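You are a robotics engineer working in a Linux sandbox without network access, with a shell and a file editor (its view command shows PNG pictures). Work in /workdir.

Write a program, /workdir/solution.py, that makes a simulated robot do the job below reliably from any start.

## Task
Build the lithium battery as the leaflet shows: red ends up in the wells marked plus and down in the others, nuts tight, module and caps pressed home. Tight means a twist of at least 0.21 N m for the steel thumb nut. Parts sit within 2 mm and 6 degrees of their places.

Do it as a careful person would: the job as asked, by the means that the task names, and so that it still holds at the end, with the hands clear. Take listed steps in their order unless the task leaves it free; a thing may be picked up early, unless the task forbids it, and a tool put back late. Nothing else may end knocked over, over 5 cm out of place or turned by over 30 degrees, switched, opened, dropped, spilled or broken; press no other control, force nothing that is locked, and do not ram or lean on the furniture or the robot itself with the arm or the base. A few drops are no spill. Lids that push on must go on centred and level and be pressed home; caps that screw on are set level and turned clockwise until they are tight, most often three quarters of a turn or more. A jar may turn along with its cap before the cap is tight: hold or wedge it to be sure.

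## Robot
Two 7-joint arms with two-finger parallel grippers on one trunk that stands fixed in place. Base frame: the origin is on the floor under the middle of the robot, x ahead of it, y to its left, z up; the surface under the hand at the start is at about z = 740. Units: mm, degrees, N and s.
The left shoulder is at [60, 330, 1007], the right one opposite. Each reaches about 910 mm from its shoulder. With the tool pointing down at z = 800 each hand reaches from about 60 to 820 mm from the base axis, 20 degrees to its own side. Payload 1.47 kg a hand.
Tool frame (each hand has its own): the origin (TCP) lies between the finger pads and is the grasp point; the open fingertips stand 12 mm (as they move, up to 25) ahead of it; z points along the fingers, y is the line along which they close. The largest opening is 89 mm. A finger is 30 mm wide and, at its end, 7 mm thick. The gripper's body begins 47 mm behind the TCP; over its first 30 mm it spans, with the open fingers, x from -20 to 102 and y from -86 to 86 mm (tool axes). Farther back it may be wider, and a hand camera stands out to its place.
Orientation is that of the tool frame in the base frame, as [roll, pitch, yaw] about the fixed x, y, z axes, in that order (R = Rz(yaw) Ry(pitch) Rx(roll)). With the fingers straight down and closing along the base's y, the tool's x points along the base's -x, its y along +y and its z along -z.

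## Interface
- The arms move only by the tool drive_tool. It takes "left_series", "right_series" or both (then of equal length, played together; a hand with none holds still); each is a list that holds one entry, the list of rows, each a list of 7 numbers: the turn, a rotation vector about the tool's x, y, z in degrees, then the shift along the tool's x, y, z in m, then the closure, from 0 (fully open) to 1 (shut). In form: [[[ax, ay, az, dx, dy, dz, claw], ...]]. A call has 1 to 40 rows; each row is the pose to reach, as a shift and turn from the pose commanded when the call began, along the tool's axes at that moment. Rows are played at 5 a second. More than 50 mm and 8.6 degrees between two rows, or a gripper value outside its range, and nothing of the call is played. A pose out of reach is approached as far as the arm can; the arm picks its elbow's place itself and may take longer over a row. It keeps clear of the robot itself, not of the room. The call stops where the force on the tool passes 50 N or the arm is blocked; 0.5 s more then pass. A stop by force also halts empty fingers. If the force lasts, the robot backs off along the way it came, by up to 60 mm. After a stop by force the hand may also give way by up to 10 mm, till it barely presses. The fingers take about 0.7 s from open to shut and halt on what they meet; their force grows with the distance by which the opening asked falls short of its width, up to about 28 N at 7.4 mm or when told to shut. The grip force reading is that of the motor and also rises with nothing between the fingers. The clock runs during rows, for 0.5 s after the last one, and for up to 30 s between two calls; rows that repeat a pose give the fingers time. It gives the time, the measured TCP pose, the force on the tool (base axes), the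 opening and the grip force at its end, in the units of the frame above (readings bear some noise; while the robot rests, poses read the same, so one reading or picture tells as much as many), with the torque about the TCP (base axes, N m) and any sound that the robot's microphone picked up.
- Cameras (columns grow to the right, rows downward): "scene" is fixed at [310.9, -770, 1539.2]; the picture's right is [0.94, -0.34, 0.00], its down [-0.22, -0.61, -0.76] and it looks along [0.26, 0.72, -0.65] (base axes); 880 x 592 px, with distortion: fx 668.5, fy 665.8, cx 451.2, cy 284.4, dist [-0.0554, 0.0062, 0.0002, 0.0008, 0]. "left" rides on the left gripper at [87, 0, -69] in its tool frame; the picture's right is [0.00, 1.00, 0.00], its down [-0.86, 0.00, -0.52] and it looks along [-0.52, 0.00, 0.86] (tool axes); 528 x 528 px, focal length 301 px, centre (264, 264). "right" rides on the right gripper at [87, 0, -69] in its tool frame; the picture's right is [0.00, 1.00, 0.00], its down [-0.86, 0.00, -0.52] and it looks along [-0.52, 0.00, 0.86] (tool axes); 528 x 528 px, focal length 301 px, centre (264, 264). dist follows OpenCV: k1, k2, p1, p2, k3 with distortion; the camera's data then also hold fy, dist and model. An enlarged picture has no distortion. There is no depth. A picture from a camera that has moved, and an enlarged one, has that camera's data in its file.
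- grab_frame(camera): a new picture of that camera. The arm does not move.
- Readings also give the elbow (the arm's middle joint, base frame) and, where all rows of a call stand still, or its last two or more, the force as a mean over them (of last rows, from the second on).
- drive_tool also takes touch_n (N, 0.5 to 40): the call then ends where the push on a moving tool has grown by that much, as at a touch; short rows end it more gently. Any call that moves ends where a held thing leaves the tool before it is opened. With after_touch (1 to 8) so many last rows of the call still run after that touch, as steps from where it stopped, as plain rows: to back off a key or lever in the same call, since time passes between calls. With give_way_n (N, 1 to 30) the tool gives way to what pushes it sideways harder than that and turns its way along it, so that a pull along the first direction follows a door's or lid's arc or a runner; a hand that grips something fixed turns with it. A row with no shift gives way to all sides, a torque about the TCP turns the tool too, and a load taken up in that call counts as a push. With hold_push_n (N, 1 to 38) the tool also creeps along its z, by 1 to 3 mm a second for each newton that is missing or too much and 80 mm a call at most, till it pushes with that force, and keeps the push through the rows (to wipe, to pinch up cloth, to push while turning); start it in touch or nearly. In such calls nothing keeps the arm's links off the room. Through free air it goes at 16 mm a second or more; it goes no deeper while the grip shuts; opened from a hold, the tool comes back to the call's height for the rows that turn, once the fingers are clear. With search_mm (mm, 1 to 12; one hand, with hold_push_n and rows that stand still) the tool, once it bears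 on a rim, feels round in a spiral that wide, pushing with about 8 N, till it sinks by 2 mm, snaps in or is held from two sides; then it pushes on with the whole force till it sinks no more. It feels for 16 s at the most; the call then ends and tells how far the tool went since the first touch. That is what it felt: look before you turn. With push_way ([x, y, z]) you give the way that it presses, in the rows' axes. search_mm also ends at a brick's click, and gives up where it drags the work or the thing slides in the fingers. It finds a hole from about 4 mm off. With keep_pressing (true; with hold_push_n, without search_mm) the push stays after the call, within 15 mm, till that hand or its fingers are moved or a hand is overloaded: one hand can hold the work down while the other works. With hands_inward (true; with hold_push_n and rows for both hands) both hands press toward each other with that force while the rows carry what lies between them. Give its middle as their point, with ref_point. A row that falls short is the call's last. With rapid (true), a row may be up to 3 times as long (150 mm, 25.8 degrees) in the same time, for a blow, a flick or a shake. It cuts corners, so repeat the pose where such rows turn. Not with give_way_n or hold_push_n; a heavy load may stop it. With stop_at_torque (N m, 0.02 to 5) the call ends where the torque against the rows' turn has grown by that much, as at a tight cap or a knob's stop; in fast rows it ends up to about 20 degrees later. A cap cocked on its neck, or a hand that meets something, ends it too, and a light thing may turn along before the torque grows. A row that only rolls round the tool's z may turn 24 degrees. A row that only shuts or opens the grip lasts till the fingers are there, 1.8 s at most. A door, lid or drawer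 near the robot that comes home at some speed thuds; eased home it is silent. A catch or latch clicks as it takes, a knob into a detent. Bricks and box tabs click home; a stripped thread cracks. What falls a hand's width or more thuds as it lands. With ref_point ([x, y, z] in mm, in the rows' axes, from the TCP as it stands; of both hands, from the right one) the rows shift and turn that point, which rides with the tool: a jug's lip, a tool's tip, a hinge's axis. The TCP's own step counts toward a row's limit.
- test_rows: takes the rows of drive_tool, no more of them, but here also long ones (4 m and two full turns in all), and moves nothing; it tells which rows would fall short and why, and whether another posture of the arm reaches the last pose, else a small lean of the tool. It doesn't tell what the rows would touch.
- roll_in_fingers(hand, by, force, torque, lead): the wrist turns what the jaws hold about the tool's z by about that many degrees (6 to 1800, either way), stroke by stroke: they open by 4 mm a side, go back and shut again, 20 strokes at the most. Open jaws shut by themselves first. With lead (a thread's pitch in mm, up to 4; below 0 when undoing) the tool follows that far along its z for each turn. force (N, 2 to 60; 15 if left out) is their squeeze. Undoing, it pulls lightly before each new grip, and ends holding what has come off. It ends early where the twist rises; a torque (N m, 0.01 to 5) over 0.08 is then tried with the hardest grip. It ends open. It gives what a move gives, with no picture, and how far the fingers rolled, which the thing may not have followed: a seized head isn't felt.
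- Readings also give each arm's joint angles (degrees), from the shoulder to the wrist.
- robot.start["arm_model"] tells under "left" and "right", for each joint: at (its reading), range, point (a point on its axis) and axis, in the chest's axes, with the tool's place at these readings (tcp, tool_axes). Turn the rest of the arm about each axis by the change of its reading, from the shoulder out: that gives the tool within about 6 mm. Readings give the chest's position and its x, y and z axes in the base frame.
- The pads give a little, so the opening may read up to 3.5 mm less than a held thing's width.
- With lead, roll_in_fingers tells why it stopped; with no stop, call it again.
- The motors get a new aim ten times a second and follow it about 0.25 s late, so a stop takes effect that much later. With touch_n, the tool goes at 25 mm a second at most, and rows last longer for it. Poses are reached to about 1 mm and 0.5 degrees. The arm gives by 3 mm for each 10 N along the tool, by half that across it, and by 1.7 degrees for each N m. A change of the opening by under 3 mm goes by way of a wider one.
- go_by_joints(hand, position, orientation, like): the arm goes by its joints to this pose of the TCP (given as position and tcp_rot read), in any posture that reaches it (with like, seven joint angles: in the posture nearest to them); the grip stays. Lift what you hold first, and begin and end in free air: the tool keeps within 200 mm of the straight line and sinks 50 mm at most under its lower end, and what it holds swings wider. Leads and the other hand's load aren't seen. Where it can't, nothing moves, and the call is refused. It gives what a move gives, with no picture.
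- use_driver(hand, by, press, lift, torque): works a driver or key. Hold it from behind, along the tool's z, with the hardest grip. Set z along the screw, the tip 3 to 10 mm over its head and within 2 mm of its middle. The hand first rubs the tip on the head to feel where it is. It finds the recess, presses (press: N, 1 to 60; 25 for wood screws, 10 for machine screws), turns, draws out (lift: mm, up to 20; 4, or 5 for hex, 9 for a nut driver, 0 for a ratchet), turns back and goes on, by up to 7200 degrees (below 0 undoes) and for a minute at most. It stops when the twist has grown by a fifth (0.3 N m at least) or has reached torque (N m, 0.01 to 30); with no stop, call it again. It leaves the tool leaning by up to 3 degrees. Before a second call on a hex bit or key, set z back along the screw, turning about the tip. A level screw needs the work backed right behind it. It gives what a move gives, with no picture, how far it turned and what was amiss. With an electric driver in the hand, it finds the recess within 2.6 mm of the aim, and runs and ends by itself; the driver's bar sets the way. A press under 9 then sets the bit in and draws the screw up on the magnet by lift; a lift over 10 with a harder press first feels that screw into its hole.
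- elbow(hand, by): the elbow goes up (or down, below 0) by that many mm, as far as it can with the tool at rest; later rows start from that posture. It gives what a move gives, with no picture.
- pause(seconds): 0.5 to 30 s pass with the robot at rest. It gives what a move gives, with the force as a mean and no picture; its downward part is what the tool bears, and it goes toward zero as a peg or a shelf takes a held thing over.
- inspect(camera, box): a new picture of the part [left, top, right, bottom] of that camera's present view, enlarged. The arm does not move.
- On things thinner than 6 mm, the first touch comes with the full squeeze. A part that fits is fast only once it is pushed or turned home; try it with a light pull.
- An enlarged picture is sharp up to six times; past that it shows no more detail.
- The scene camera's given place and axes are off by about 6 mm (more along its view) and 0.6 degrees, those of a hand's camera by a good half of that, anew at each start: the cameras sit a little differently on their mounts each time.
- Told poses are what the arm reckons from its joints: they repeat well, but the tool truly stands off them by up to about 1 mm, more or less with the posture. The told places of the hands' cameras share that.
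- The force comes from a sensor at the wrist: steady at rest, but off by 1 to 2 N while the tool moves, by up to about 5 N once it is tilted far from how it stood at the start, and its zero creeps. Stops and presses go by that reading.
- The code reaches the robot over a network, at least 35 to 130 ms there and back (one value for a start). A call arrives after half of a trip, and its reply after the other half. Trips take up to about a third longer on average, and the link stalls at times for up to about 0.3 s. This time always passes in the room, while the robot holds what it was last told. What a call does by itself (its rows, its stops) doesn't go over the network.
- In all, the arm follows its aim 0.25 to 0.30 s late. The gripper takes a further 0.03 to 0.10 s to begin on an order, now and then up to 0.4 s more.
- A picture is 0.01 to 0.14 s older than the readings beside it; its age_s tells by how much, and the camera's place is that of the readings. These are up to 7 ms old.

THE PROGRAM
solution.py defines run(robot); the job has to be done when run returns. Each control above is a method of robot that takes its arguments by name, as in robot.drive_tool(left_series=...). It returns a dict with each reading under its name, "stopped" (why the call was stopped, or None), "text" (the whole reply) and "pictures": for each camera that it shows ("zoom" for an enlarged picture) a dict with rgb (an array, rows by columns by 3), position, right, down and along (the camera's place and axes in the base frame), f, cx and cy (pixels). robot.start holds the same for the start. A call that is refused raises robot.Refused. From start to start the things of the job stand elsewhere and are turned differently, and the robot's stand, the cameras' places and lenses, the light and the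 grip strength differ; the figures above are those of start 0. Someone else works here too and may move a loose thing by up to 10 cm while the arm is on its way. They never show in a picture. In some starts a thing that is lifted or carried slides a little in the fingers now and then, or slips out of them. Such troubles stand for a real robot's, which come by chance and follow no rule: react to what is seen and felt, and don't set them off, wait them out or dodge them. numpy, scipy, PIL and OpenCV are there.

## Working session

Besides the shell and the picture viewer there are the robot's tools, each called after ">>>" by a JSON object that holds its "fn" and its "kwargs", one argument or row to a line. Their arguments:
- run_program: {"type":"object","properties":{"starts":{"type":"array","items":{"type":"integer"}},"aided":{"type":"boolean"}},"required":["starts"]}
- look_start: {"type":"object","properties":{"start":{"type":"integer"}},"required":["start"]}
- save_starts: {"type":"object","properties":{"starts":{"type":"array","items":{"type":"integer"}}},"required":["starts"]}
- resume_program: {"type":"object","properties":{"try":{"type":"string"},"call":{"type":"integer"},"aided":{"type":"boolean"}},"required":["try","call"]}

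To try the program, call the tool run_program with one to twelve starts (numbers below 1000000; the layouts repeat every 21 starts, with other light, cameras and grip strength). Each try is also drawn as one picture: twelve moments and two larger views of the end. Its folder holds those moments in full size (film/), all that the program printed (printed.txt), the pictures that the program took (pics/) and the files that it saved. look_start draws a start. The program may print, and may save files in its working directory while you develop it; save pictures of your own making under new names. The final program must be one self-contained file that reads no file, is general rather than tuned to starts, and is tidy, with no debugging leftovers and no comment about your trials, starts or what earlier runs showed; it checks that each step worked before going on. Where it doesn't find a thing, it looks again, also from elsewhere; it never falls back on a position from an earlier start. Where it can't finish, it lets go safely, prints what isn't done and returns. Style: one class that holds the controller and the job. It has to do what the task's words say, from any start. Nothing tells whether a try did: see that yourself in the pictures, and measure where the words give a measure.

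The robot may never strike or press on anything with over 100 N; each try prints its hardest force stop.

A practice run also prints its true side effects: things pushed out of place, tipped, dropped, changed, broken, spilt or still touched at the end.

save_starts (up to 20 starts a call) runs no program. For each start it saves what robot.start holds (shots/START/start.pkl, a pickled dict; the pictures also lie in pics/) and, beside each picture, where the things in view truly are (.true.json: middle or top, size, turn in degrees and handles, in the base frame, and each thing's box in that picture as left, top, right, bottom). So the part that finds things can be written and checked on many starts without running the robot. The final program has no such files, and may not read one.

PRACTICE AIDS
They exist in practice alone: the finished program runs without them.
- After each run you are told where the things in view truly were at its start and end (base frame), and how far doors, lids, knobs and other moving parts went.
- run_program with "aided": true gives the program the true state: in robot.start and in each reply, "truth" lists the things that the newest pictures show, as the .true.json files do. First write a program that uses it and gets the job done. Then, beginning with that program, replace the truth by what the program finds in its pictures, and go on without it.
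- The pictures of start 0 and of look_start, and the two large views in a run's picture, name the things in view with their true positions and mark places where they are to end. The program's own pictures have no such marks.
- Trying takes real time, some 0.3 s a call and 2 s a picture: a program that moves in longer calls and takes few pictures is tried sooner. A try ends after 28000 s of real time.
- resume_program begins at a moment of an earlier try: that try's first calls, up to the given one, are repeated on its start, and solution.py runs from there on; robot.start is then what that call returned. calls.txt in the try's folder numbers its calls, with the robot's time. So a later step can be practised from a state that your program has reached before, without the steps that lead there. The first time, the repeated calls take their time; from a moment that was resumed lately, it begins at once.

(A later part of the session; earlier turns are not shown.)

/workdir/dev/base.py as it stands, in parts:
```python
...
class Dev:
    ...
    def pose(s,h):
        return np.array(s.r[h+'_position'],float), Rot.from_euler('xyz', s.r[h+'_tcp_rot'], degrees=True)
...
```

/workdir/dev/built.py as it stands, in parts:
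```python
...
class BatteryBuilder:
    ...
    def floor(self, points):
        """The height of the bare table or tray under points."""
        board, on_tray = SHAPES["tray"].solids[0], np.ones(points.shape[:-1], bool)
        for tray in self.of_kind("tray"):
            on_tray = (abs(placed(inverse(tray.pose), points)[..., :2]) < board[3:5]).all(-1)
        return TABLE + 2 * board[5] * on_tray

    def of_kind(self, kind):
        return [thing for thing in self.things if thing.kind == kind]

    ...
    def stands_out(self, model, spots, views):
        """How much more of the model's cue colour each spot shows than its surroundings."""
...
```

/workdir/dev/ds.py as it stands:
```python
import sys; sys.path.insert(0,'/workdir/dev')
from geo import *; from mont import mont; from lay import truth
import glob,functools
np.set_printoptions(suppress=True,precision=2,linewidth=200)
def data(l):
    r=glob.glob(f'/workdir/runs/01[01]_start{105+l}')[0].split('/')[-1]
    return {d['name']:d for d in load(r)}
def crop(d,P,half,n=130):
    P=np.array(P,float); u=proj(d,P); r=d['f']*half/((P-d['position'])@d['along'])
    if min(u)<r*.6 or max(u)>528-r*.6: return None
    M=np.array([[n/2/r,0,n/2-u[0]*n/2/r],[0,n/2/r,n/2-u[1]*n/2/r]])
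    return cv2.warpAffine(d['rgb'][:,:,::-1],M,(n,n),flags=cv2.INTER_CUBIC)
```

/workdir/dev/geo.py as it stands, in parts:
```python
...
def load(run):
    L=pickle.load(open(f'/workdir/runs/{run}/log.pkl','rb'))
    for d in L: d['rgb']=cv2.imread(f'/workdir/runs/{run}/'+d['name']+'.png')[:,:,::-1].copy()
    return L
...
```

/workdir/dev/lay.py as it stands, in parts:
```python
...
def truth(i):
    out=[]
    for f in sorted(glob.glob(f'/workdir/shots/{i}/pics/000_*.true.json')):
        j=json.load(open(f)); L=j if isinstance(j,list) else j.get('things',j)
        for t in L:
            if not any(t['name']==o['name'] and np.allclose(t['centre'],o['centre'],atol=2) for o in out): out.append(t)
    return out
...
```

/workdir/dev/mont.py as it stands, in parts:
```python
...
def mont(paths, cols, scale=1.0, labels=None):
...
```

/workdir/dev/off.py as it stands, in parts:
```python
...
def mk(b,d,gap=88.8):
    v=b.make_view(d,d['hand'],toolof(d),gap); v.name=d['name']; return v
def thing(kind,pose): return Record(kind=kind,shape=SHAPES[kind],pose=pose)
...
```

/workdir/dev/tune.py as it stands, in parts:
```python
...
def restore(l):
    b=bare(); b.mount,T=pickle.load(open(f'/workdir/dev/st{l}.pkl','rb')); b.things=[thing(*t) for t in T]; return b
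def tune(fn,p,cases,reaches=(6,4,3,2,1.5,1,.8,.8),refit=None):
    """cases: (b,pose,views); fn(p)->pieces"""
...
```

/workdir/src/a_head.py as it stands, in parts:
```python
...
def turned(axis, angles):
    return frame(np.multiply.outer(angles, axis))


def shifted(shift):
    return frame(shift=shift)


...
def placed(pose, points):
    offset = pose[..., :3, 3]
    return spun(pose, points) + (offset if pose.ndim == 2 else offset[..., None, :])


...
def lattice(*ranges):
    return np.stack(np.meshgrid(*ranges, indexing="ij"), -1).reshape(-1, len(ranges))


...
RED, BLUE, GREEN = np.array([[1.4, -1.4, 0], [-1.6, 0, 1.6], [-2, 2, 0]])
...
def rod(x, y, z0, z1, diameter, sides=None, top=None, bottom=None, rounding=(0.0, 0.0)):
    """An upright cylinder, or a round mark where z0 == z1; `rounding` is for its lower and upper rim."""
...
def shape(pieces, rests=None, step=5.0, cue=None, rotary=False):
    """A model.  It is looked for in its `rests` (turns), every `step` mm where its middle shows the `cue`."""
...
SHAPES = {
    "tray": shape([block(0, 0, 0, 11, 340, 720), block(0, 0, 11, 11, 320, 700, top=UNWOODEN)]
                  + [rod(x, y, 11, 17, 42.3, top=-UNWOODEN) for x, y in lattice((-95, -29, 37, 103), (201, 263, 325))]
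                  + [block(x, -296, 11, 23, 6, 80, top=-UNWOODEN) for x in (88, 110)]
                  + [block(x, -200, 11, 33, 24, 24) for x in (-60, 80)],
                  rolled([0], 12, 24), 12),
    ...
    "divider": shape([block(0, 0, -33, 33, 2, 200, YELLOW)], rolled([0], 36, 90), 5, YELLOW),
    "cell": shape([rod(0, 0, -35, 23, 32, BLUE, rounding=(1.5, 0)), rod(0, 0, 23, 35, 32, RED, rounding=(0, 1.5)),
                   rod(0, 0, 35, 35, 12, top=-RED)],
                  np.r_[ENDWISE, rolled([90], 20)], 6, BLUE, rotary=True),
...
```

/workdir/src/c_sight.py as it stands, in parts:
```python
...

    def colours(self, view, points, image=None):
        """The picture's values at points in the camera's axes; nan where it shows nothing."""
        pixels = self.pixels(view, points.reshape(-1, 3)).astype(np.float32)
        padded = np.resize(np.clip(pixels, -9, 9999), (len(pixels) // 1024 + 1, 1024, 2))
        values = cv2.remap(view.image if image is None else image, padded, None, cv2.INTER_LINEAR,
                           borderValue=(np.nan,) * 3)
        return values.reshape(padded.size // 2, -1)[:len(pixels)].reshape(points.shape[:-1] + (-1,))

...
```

```bash
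cd /workdir && python3 - <<'E'
s=open('src/c_sight.py').read()
s=s.replace('''    def colours(self, view, points, image=None):''','''    def colours(self, view, points):''')
s=s.replace('''        values = cv2.remap(view.image if image is None else image, padded, None, cv2.INTER_LINEAR,
                           borderValue=(np.nan,) * 3)
        return values.reshape(padded.size // 2, -1)[:len(pixels)].reshape(points.shape[:-1] + (-1,))''','''        values = cv2.remap(view.image, padded, None, cv2.INTER_LINEAR, borderValue=(np.nan,) * 3)
        return values.reshape(-1, 3)[:len(pixels)].reshape(points.shape)''')
open('src/c_sight.py','w').write(s)
E
cat > dev/both.sh <<'E'
#!/bin/bash
export OMP_NUM_THREADS=1 OPENBLAS_NUM_THREADS=1
python3 $1 0 1 2 3 4 5 6 7 8 9 10 > /tmp/a.txt 2>&1 &  sleep 1.5; python3 $1 11 12 13 14 15 16 17 18 19 20 > /tmp/b.txt 2>&1; wait; cat /tmp/a.txt /tmp/b.txt
E
chmod +x dev/both.sh; dev/both.sh dev/t5.py
```

```text
0 [0. 5. 3. 0. 1. 2.] MISSING divider | cells 9 minq 0.31 [([415.0, 162.0, 786.0], 180, 'cell (479,287,46) t180 q0.82 m60'), ([481.0, 162.0, 786.0], 180, 'cell (479,287,46) t180 q0.82 m60'), ([539.0, 372.0, 756.0], 90, 'cell (537,374,16) t90 q0.72 m59'), ([547.0, 224.0, 786.0], 180, 'cell (611,224,46) t180 q0.84 m64'), ([547.0, 162.0, 786.0], 180, 'cell (611,224,46) t180 q0.84 m64')] | module (318,-262,16) t36 q0.78 m74 | red cap (721,-171,10) t180 q0.93 m43 | black cap (533,-311,21) t0 q0.98 m63 | MISSING nut
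1 [0. 5. 2. 0. 1. 2.] MISSING divider | cells 8 minq 0.62 [([740.0, 147.0, 756.0], 90, 'cell (744,146,16) t90 q0.71 m35'), ([415.0, 162.0, 786.0], 180, 'cell (480,285,46) t180 q0.88 m66'), ([481.0, 162.0, 786.0], 180, 'cell (480,285,46) t180 q0.88 m66'), ([547.0, 224.0, 786.0], 180, 'cell (612,223,46) t180 q0.89 m68'), ([547.0, 162.0, 786.0], 180, 'cell (612,223,46) t180 q0.89 m68')] | module (668,-385,27) t36 q0.49 m11 | red cap (460,-354,21) t0 q0.93 m32 | MISSING black cap | MISSING nut
2 [0. 4. 3. 0. 1. 2.] MISSING divider | cells 8 minq 0.78 [([273.0, 157.0, 775.0], 0, 'cell (270,157,35) t0 q0.83 m91'), ([365.0, 112.0, 786.0], 180, 'cell (429,236,46) t180 q0.80 m57'), ([431.0, 112.0, 786.0], 180, 'cell (429,236,46) t180 q0.80 m57'), ([497.0, 174.0, 786.0], 180, 'cell (561,174,46) t180 q0.85 m64'), ([497.0, 112.0, 786.0], 180, 'cell (561,174,46) t180 q0.85 m64')] | module (653,-272,18) t0 q0.85 m58 | red cap (447,-383,21) t0 q1.00 m36 | MISSING black cap | MISSING nut
3 [0. 4. 2. 1. 1. 2.] MISSING divider | cells 8 minq 0.61 [([575.0, 250.0, 786.0], 0, 'cell (576,253,35) t0 q0.61 m39'), ([315.0, 162.0, 786.0], 180, 'cell (251,228,46) t0 q0.77 m81'), ([381.0, 162.0, 786.0], 180, 'cell (379,286,46) t180 q0.83 m61'), ([447.0, 224.0, 786.0], 180, 'cell (511,224,46) t180 q0.84 m63'), ([447.0, 162.0, 786.0], 180, 'cell (511,224,46) t180 q0.84 m63')] | module (630,-340,15) t90 q0.97 m87 | red cap (554,-239,21) t0 q1.00 m53 | black cap (253,-346,21) t0 q1.00 m36 | nut (370,-450,11) t0 q0.68 m31 e0.7/180 | MISSING nut
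4 [0. 4. 2. 0. 1. 2.] MISSING divider | cells 8 minq 0.75 [([465.0, 162.0, 786.0], 180, 'cell (371,132,35) t0 q0.88 m100'), ([531.0, 162.0, 786.0], 180, 'cell (530,285,46) t180 q0.89 m67'), ([780.0, 78.0, 756.0], 90, 'cell (783,76,16) t90 q0.75 m42'), ([597.0, 224.0, 786.0], 180, 'cell (662,223,46) t180 q0.84 m63'), ([597.0, 162.0, 786.0], 180, 'cell (662,223,46) t180 q0.84 m63')] | module (651,-419,18) t0 q0.88 m59 | red cap (455,-301,21) t0 q1.00 m36 | black cap (669,-273,21) t0 q0.96 m38 | MISSING nut
5 [0. 4. 2. 0. 1. 2.] MISSING divider | cells 10 minq 0.31 [([415.0, 162.0, 786.0], 180, 'cell (342,177,46) t0 q0.83 m95'), ([481.0, 162.0, 786.0], 180, 'cell (480,285,46) t180 q0.87 m65'), ([547.0, 224.0, 786.0], 180, 'cell (613,222,46) t180 q0.86 m64'), ([547.0, 162.0, 786.0], 180, 'cell (613,222,46) t180 q0.86 m64')] | MISSING module | red cap (645,-305,21) t0 q1.00 m36 | black cap (649,-255,21) t0 q1.00 m72 | MISSING nut
6 [0. 4. 3. 0. 1. 2.] MISSING divider | cells 10 minq 0.30 [([365.0, 112.0, 786.0], 180, 'cell (432,237,46) t180 q0.85 m64'), ([676.0, 111.0, 756.0], 90, 'cell (680,111,16) t90 q0.72 m43'), ([431.0, 112.0, 786.0], 180, 'cell (498,175,46) t180 q0.82 m54'), ([497.0, 112.0, 786.0], 180, 'cell (498,175,46) t180 q0.82 m54')] | module (622,-343,29) t0 q0.70 m45 | red cap (322,-469,10) t0 q0.90 m30 | black cap (432,-478,10) t180 q0.65 m20 | MISSING nut
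7 [0. 4. 2. 0. 1. 2.] MISSING divider | cells 8 minq 0.84 [([515.0, 112.0, 786.0], 180, 'cell (582,236,46) t180 q0.85 m64'), ([581.0, 112.0, 786.0], 180, 'cell (582,236,46) t180 q0.85 m64'), ([647.0, 174.0, 786.0], 180, 'cell (714,174,46) t180 q0.84 m63'), ([647.0, 112.0, 786.0], 180, 'cell (714,174,46) t180 q0.84 m63')] | module (796,-392,16) t36 q0.39 m-1 | red cap (509,-447,21) t0 q1.00 m36 | black cap (513,-374,21) t90 q0.50 m8 | MISSING nut
8 [0. 4. 2. 0. 1. 2.] MISSING divider | cells 9 minq 0.33 [([315.0, 162.0, 786.0], 180, 'cell (242,141,46) t0 q0.78 m84'), ([381.0, 162.0, 786.0], 180, 'cell (381,286,46) t180 q0.84 m63'), ([649.0, 132.0, 756.0], 90, 'cell (653,132,16) t90 q0.71 m34'), ([447.0, 224.0, 786.0], 180, 'cell (514,224,46) t180 q0.83 m62'), ([447.0, 162.0, 786.0], 180, 'cell (514,224,46) t180 q0.83 m62')] | module (613,-178,16) t36 q0.62 m29 | red cap (332,-324,21) t0 q1.00 m36 | black cap (247,-341,21) t90 q0.60 m17 | nut (263,-262,22) t0 q0.96 m101 e0.3/0 | nut (405,-457,11) t0 q0.86 m67 e0.4/0
9 [0. 5. 3. 0. 1. 2.] MISSING divider | cells 8 minq 0.80 [([415.0, 162.0, 786.0], 180, 'cell (480,286,46) t180 q0.87 m65'), ([481.0, 162.0, 786.0], 180, 'cell (480,286,46) t180 q0.87 m65'), ([547.0, 224.0, 786.0], 180, 'cell (612,224,46) t180 q0.85 m62'), ([547.0, 162.0, 786.0], 180, 'cell (612,224,46) t180 q0.85 m62'), ([727.0, 191.0, 756.0], 90, 'cell (730,191,16) t90 q0.80 m52')] | module (539,-318,27) t36 q0.45 m10 | red cap (427,-353,21) t0 q1.00 m36 | black cap (671,-307,21) t180 q0.73 m27 | nut (689,-235,11) t0 q0.91 m83 e2.3/0 | MISSING nut
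10 [0. 5. 3. 1. 1. 2.] MISSING divider | cells 9 minq 0.33 [([415.0, 112.0, 786.0], 180, 'cell (480,237,46) t180 q0.84 m64'), ([481.0, 112.0, 786.0], 180, 'cell (480,237,46) t180 q0.84 m64'), ([547.0, 174.0, 786.0], 180, 'cell (612,175,46) t180 q0.84 m64'), ([547.0, 112.0, 786.0], 180, 'cell (612,175,46) t180 q0.84 m64')] | module (712,-377,16) t36 q0.89 m67 | red cap (536,-339,21) t0 q1.00 m56 | black cap (375,-290,21) t90 q0.59 m26 | MISSING nut
11 [0. 5. 3. 0. 1. 2.] MISSING divider | cells 9 minq 0.31 [([415.0, 162.0, 786.0], 180, 'cell (480,284,46) t180 q0.87 m65'), ([481.0, 162.0, 786.0], 180, 'cell (480,284,46) t180 q0.87 m65'), ([547.0, 224.0, 786.0], 180, 'cell (612,222,46) t180 q0.86 m64'), ([547.0, 162.0, 786.0], 180, 'cell (612,222,46) t180 q0.86 m64'), ([320.0, 197.0, 775.0], 0, 'cell (318,194,35) t0 q0.84 m96')] | module (598,-280,27) t36 q0.90 m69 | red cap (695,-173,10) t90 q0.77 m30 | black cap (341,-273,21) t0 q0.97 m42 | MISSING nut
12 [0. 4. 2. 0. 1. 2.] MISSING divider | cells 9 minq 0.75 [([415.0, 162.0, 786.0], 180, 'cell (358,216,46) t0 q0.76 m80'), ([481.0, 162.0, 786.0], 180, 'cell (545,225,46) t180 q0.84 m57'), ([547.0, 162.0, 786.0], 180, 'cell (545,225,46) t180 q0.84 m57')] | module (433,-384,26) t90 q0.41 m1 | red cap (374,-302,21) t0 q0.85 m27 | black cap (613,-407,10) t90 q0.68 m16 | MISSING nut
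13 [0. 4. 3. 0. 1. 2.] MISSING divider | cells 9 minq 0.30 [([515.0, 212.0, 786.0], 180, 'cell (582,338,46) t180 q0.84 m64'), ([581.0, 212.0, 786.0], 180, 'cell (582,338,46) t180 q0.84 m64'), ([647.0, 274.0, 786.0], 180, 'cell (714,276,46) t180 q0.83 m62'), ([647.0, 212.0, 786.0], 180, 'cell (714,276,46) t180 q0.83 m62'), ([776.0, 406.0, 775.0], 0, 'cell (777,409,35) t0 q0.90 m111')] | module (695,-220,27) t36 q0.87 m86 | red cap (593,-374,10) t90 q0.74 m28 | black cap (808,-198,10) t180 q0.68 m41 | nut (627,-266,22) t0 q0.96 m102 e0.5/0 | MISSING nut
14 [0. 4. 3. 0. 1. 2.] MISSING divider | cells 8 minq 0.79 [([315.0, 162.0, 786.0], 180, 'cell (380,285,46) t180 q0.88 m66'), ([381.0, 162.0, 786.0], 180, 'cell (380,285,46) t180 q0.88 m66'), ([447.0, 224.0, 786.0], 180, 'cell (513,223,46) t180 q0.85 m65'), ([447.0, 162.0, 786.0], 180, 'cell (513,223,46) t180 q0.85 m65')] | module (460,-410,15) t90 q0.33 m-10 | red cap (576,-214,21) t0 q1.00 m36 | black cap (409,-415,10) t180 q0.45 m6 | MISSING nut
15 [0. 4. 2. 0. 1. 2.] MISSING divider | cells 9 minq 0.30 [([515.0, 212.0, 786.0], 180, 'cell (579,337,46) t180 q0.84 m63'), ([581.0, 212.0, 786.0], 180, 'cell (645,275,46) t180 q0.81 m53'), ([647.0, 212.0, 786.0], 180, 'cell (645,275,46) t180 q0.81 m53'), ([536.0, 443.0, 756.0], 90, 'cell (534,447,16) t90 q0.63 m43'), ([713.0, 274.0, 786.0], 180, 'cell (645,275,46) t180 q0.81 m53')] | module (803,-96,18) t0 q0.73 m41 | red cap (469,-343,21) t0 q1.00 m36 | black cap (663,-325,21) t0 q1.00 m36 | MISSING nut
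16 [0. 4. 3. 0. 1. 1.] MISSING divider | cells 8 minq 0.65 [([315.0, 162.0, 786.0], 180, 'cell (252,171,46) t0 q0.65 m55'), ([381.0, 162.0, 786.0], 180, 'cell (381,287,46) t180 q0.84 m63'), ([447.0, 224.0, 786.0], 180, 'cell (513,225,46) t180 q0.83 m62'), ([447.0, 162.0, 786.0], 180, 'cell (513,225,46) t180 q0.83 m62')] | module (404,-352,29) t0 q0.74 m56 | MISSING red cap | black cap (384,-456,10) t90 q0.56 m13 | MISSING nut
17 [0. 4. 3. 1. 1. 2.] MISSING divider | cells 7 minq 0.71 [([515.0, 162.0, 786.0], 180, 'cell (456,173,46) t0 q0.73 m71'), ([581.0, 286.0, 786.0], 180, 'cell (575,342,35) t0 q0.79 m85'), ([581.0, 162.0, 786.0], 180, 'cell (582,224,46) t0 q0.74 m62'), ([647.0, 224.0, 786.0], 180, 'cell (714,224,46) t180 q0.84 m63'), ([647.0, 162.0, 786.0], 180, 'cell (714,224,46) t180 q0.84 m63')] | module (649,-464,8) t180 q0.94 m116 | red cap (738,-270,21) t0 q1.00 m53 | black cap (549,-461,10) t90 q0.64 m20 | MISSING nut
18 [0. 4. 3. 0. 1. 2.] MISSING divider | cells 9 minq 0.32 [([415.0, 212.0, 786.0], 180, 'cell (475,149,46) t0 q0.57 m36'), ([481.0, 212.0, 786.0], 180, 'cell (475,149,46) t0 q0.57 m36'), ([547.0, 274.0, 786.0], 180, 'cell (614,274,46) t180 q0.83 m62'), ([547.0, 212.0, 786.0], 180, 'cell (614,274,46) t180 q0.83 m62'), ([737.0, 300.0, 756.0], 90, 'cell (741,300,16) t90 q0.74 m39')] | module (606,-248,29) t0 q0.59 m27 | red cap (695,-150,10) t0 q1.00 m36 | black cap (525,-360,10) t90 q0.46 m8 | MISSING nut
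19 [0. 5. 3. 0. 1. 2.] MISSING divider | cells 10 minq 0.31 [([499.0, 379.0, 775.0], 0, 'cell (497,381,35) t0 q0.90 m112'), ([465.0, 162.0, 786.0], 180, 'cell (529,288,46) t180 q0.84 m63'), ([531.0, 286.0, 786.0], 180, 'cell (529,288,46) t180 q0.84 m63'), ([531.0, 162.0, 786.0], 180, 'cell (595,226,46) t180 q0.79 m57'), ([597.0, 162.0, 786.0], 180, 'cell (595,226,46) t180 q0.79 m57'), ([421.0, 278.0, 786.0], 0, 'cell (418,280,46) t0 q0.76 m79')] | module (753,-287,18) t0 q0.75 m51 | red cap (740,-141,10) t0 q0.96 m32 | black cap (435,-253,21) t0 q0.99 m71 | MISSING nut
20 [0. 5. 3. 0. 1. 2.] MISSING divider | cells 10 minq 0.32 [([465.0, 262.0, 786.0], 180, 'cell (438,353,46) t0 q0.73 m72'), ([531.0, 262.0, 786.0], 180, 'cell (531,387,46) t180 q0.84 m63'), ([597.0, 324.0, 786.0], 180, 'cell (663,325,46) t180 q0.83 m62'), ([597.0, 262.0, 786.0], 180, 'cell (663,325,46) t180 q0.83 m62')] | MISSING module | red cap (411,-193,21) t0 q1.00 m36 | black cap (421,-242,21) t0 q1.00 m36 | nut (422,-139,22) t0 q0.97 m101 e1.4/0 | MISSING nut
```

```bash
cd /workdir && python3 - <<'E'
import sys; sys.path.insert(0,'dev')
from ds import *
for r in ('007_start16','008_start7','009_start17','012_start16','014_start16','015_start16','016_start16','017_start16'):
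    try: print(r,[d['name'] for d in load(r)])
    except Exception as e: print(r,e)
ims=[]
for l,P in ((0,(741,247,756)),(0,(539,372,756)),(0,(598,340,775)),(3,(560,383,756)),(3,(575,250,786)),(3,(381,162,786)),(9,(727,191,756)),(15,(536,443,756))):
    D=data(l)
    for n in ('left_zone0','left_zone1'):
        c=crop(D[n],P,55,220)
        if c is not None: ims.append(c)
for d in load('012_start16')[:4]: ims.append(cv2.resize(d['rgb'][:,:,::-1],(220,220),interpolation=cv2.INTER_AREA))
cv2.imwrite('view/a.png',mont(ims,7))
E
```

```text
007_start16 ['H0_-140', 'H0_-39', 'H0_62', 'H1_-140', 'H1_-39', 'H1_62', 'H2_-140', 'H2_-39', 'H2_62', 'H3_-140', 'H3_-39', 'H3_62', 'H4_-140', 'H4_-39', 'H4_62', 'H5_-140', 'H5_-39', 'H5_62', 'H6_-140', 'H6_-39', 'H6_62', 'H7_-140', 'H7_-39', 'H7_62', 'L0_-140', 'L0_-39', 'L0_62', 'L1_-140', 'L1_-39', 'L1_62', 'L2_-140', 'L2_-39', 'L2_62', 'L3_-140', 'L3_-39', 'L3_62']
008_start7 ['f0', 'P0_0', 'P0_1', 'P0_2', 'P0_3']
009_start17 ['M_0', 'M_1', 'M_2', 'M_3', 'K_0', 'K_1', 'K_2', 'K_3']
012_start16 ['inhand', 'cells']
014_start16 ['studR', 'studL', 'zone', 'div_in', 'div_over', 'div_done', 'div', 'lid_pre', 'lid_in', 'lid_over']
015_start16 ['div_level', 'div_done', 'lid_on', 'studR', 'nut_in0', 'nut_over0', 'nut_on0', 'nut_roll00', 'nut_roll01', 'nut_roll02', 'nut_in1', 'nut_over1', 'nut_on1', 'nut_roll10', 'nut_roll11', 'nut_roll12']
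016_start16 ['lid_on', 'studL', 'nut_0', 'nut_3', 'nut_end', 'nut_roll', 'mod0', 'mod1', 'capk0', 'capk1', 'capr0', 'capr1']
017_start16 ['mod_in', 'mod_over', 'mod_on', 'capk_over', 'capk_on', 'capr_over', 'capr_on', 'side_r', 'side_m', 'nut0', 'nut5']
```

View /workdir/view/a.png

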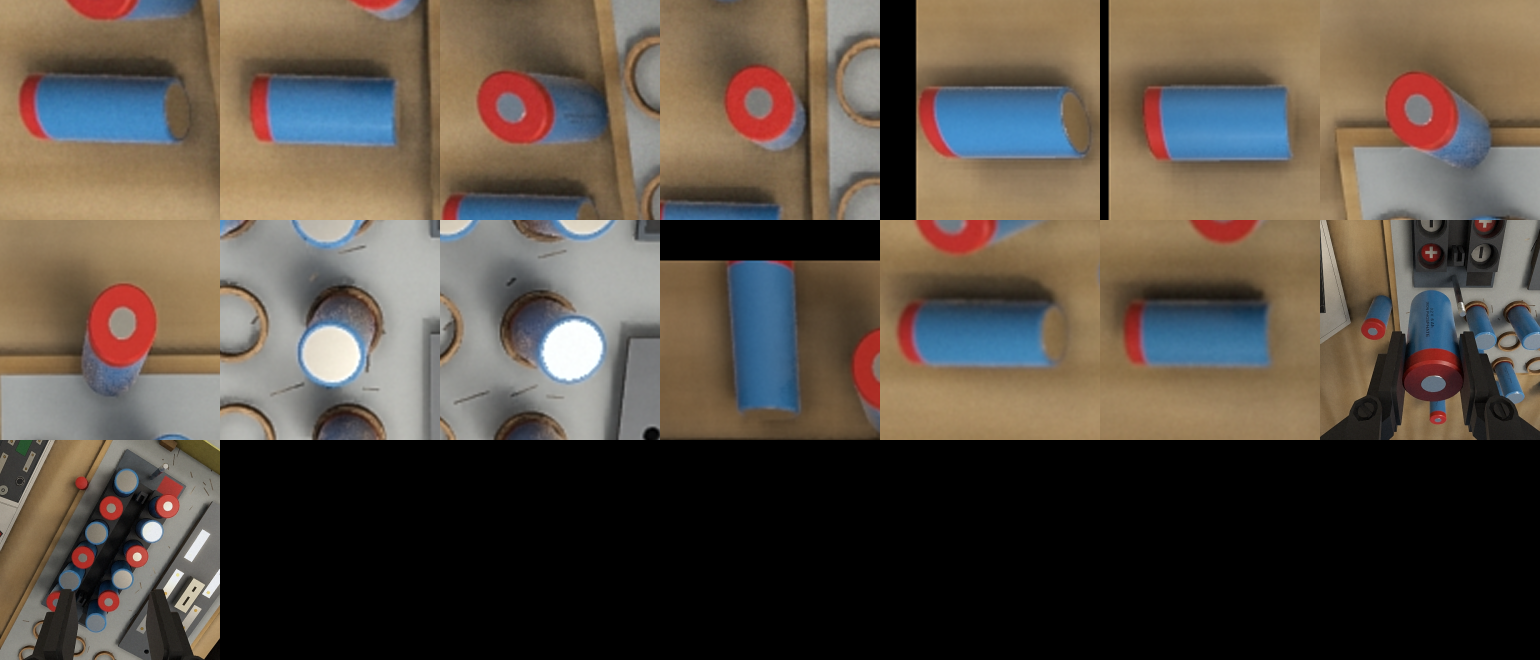

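```bash
cd /workdir && cat > dev/t6.py <<'E'
from tune import *
cases=[]
for l in (1,3,7,16,9,12,0,4):
    b=restore(l); D=data(l); V=[mk(b,d) for n,d in D.items() if n.startswith('left') and 'full' not in n]
    C=[thing('cell',shifted(t['centre'])@turned(Y,t['tilt'])) for t in truth(l) if t['name']=='lithium cell' and t['tilt']!=90]
    b.things=b.things[:2]
    cases+=[(b,c.pose,V) for c in C if c.pose[0,3]>0]
f=lambda p:[rod(0,0,-35,p[0],p[1],BLUE,rounding=(1,0)),rod(0,0,p[0],p[2],p[1],RED,rounding=(0,1)),rod(0,0,35,35,p[3],top=-RED),rod(0,0,-35,-35,p[4],bottom=-BLUE)]
tune(f,[27,32,34,12,28.5],cases,reaches=(3,2,1.5,1,.8),refit=(3,3,.01,.01,.01,.01))
E
python3 dev/t6.py
python3 - <<'E'
import sys; sys.path.insert(0,'/workdir/dev')
from ds import *
ims=[]
for r,N in (('009_start17',('M_0','M_2','K_0','K_2')),('008_start7',('P0_0','P0_2')),('016_start16',('mod0','mod1','capk0','capr1','studL')),('017_start16',('mod_in','mod_over','capk_over','capr_over','side_r')),('015_start16',('nut_in0','nut_over0')),('014_start16',('div_in','lid_in','lid_over'))):
    D={d['name']:d for d in load(r)}
    ims+=[D[n]['rgb'][:,:,::-1].copy() for n in N]
cv2.imwrite('/workdir/view/a.png',mont(ims,7,.5))
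E
```

```text
/workdir/dev/built.py:98: RuntimeWarning: invalid value encountered in sqrt
  count = int(np.clip(np.sqrt(extent) * 1.3, 2, 24))
Traceback (most recent call last):
  File "/workdir/dev/t6.py", line 9, in <module>
    tune(f,[27,32,34,12,28.5],cases,reaches=(3,2,1.5,1,.8),refit=(3,3,.01,.01,.01,.01))
    ~~~~^^^^^^^^^^^^^^^^^^^^^^^^^^^^^^^^^^^^^^^^^^^^^^^^^^^^^^^^^^^^^^^^^^^^^^^^^^^^^^^
  File "/workdir/dev/tune.py", line 11, in tune
    S=[sh(p)]+[sh(p+1e-3*e) for e in np.eye(len(p))]; A=[];B=[];W=[]
       ~~^^^
  File "/workdir/dev/tune.py", line 9, in sh
    P=fn(p); return shape(P+[block(0,0,-500,-499,1,1)],rests=np.eye(4)[None])
  File "/workdir/dev/t6.py", line 8, in <lambda>
    f=lambda p:[rod(0,0,-35,p[0],p[1],BLUE,rounding=(1,0)),rod(0,0,p[0],p[2],p[1],RED,rounding=(0,1)),rod(0,0,35,35,p[3],top=-RED),rod(0,0,-35,-35,p[4],bottom=-BLUE)]
                                                           ~~~^^^^^^^^^^^^^^^^^^^^^^^^^^^^^^^^^^^^^^^
  File "/workdir/dev/built.py", line 128, in rod
    axis = centre + np.outer(spread(z1 - z0 - 2 * max(rounding)), Z)
                             ~~~~~~^^^^^^^^^^^^^^^^^^^^^^^^^^^^^
  File "/workdir/dev/built.py", line 98, in spread
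    count = int(np.clip(np.sqrt(extent) * 1.3, 2, 24))
ValueError: cannot convert float NaN to integer
```

View /workdir/view/a.png

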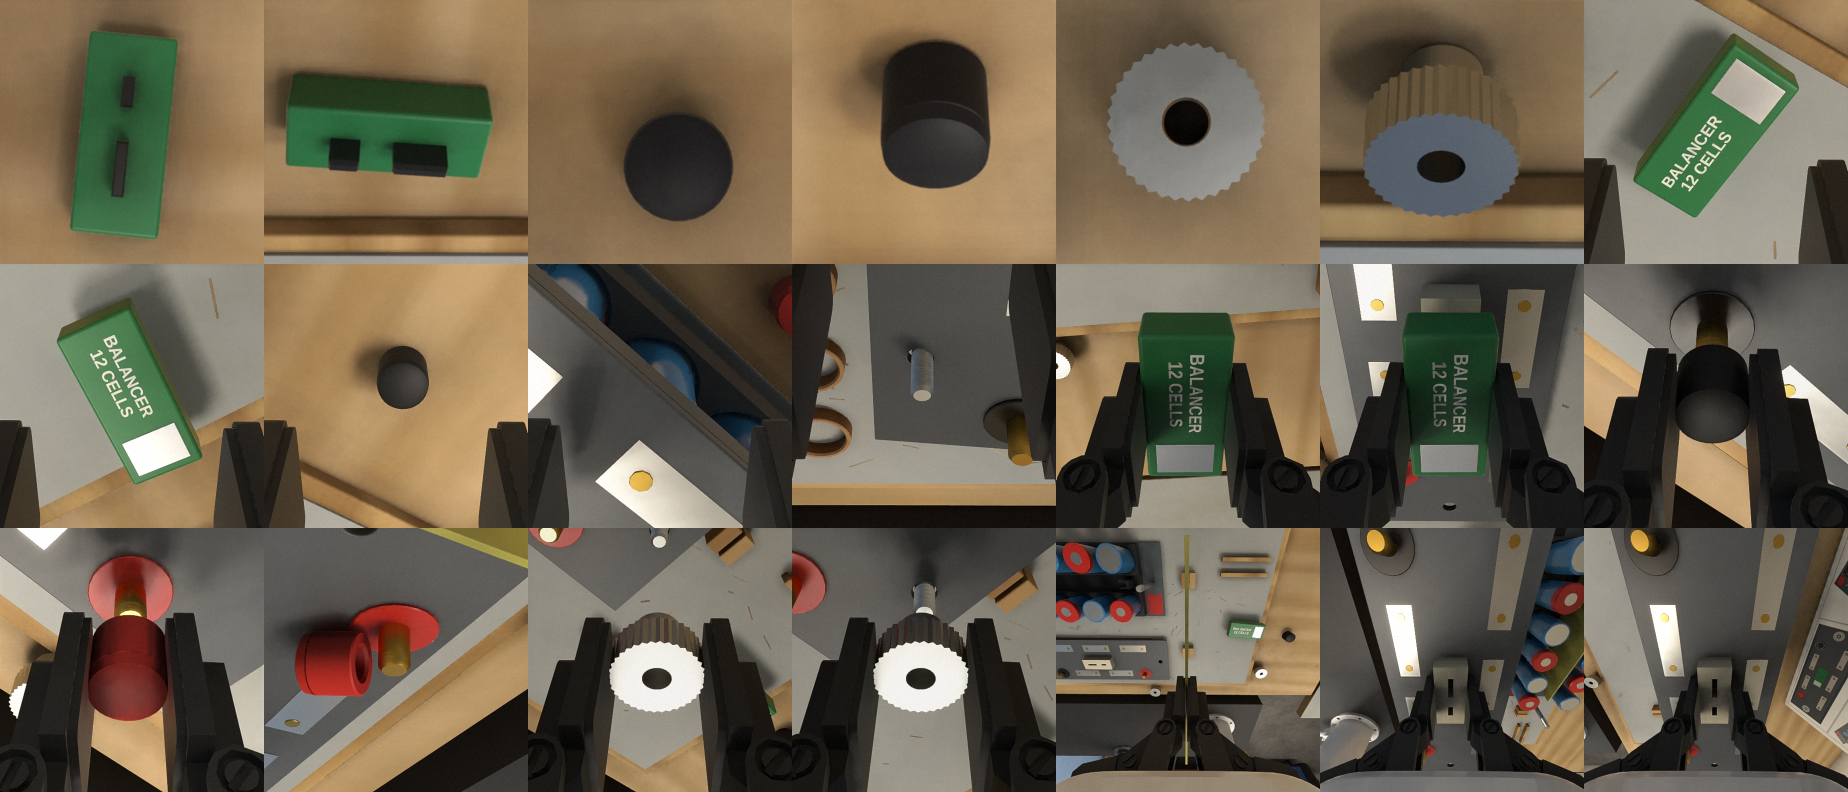

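```bash
cd /workdir && python3 - <<'E'
s=open('src/a_head.py').read()
s=s.replace('''rod(0, 0, -35, 23, 32, BLUE, rounding=(1.5, 0)), rod(0, 0, 23, 35, 32, RED, rounding=(0, 1.5)),
                   rod(0, 0, 35, 35, 12, top=-RED)],''','''rod(0, 0, -35, 27, 32, BLUE, rounding=(1, 0)), rod(0, 0, 27, 34, 32, RED, rounding=(0, 1)),
                   rod(0, 0, 34, 35, 12, top=-RED), rod(0, 0, -35, -35, 28.5, bottom=-BLUE)],''')
open('src/a_head.py','w').write(s)
E
cat > dev/t7.py <<'E'
from tune import *
l=int(sys.argv[1]); b=restore(l); D=data(l); T=b.of_kind('tray')[0]
VL=[mk(b,D[n]) for n in D if n.startswith('left_zone') and 'full' not in n]+[mk(b,D['left_zone0_full'])]
VR=[mk(b,D[n]) for n in D if n.startswith('right_zone') and 'full' not in n]
ims=[]
for kind in ('cell','nut','divider','black cap','module'):
    m=SHAPES[kind]; xs=np.arange(300,-260,-4.); ys=np.arange(530,-530,-4.)
    sp=placed(T.pose,lattice(xs,ys,[0.])); sp[:,2]=b.floor(sp)+{'cell':35,'divider':33}.get(kind,15)
    c=b.stands_out(m,sp,VL+VR).reshape(len(xs),len(ys)); ims.append(cv2.applyColorMap((np.clip(c/2,0,1)*255).astype('B'),cv2.COLORMAP_JET))
    print(kind,(c>.3).mean(),(c>.6).mean())
cv2.imwrite('/workdir/view/a.png',mont(ims,3,2))
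E
python3 dev/t7.py 12
```

```text
cell 0.09169811320754717 0.05029649595687331
nut 0.5302695417789758 0.3747978436657682
divider 0.015256064690026954 0.007115902964959568
black cap 0.25078167115902966 0.17420485175202155
module 0.05676549865229111 0.033638814016172504
```

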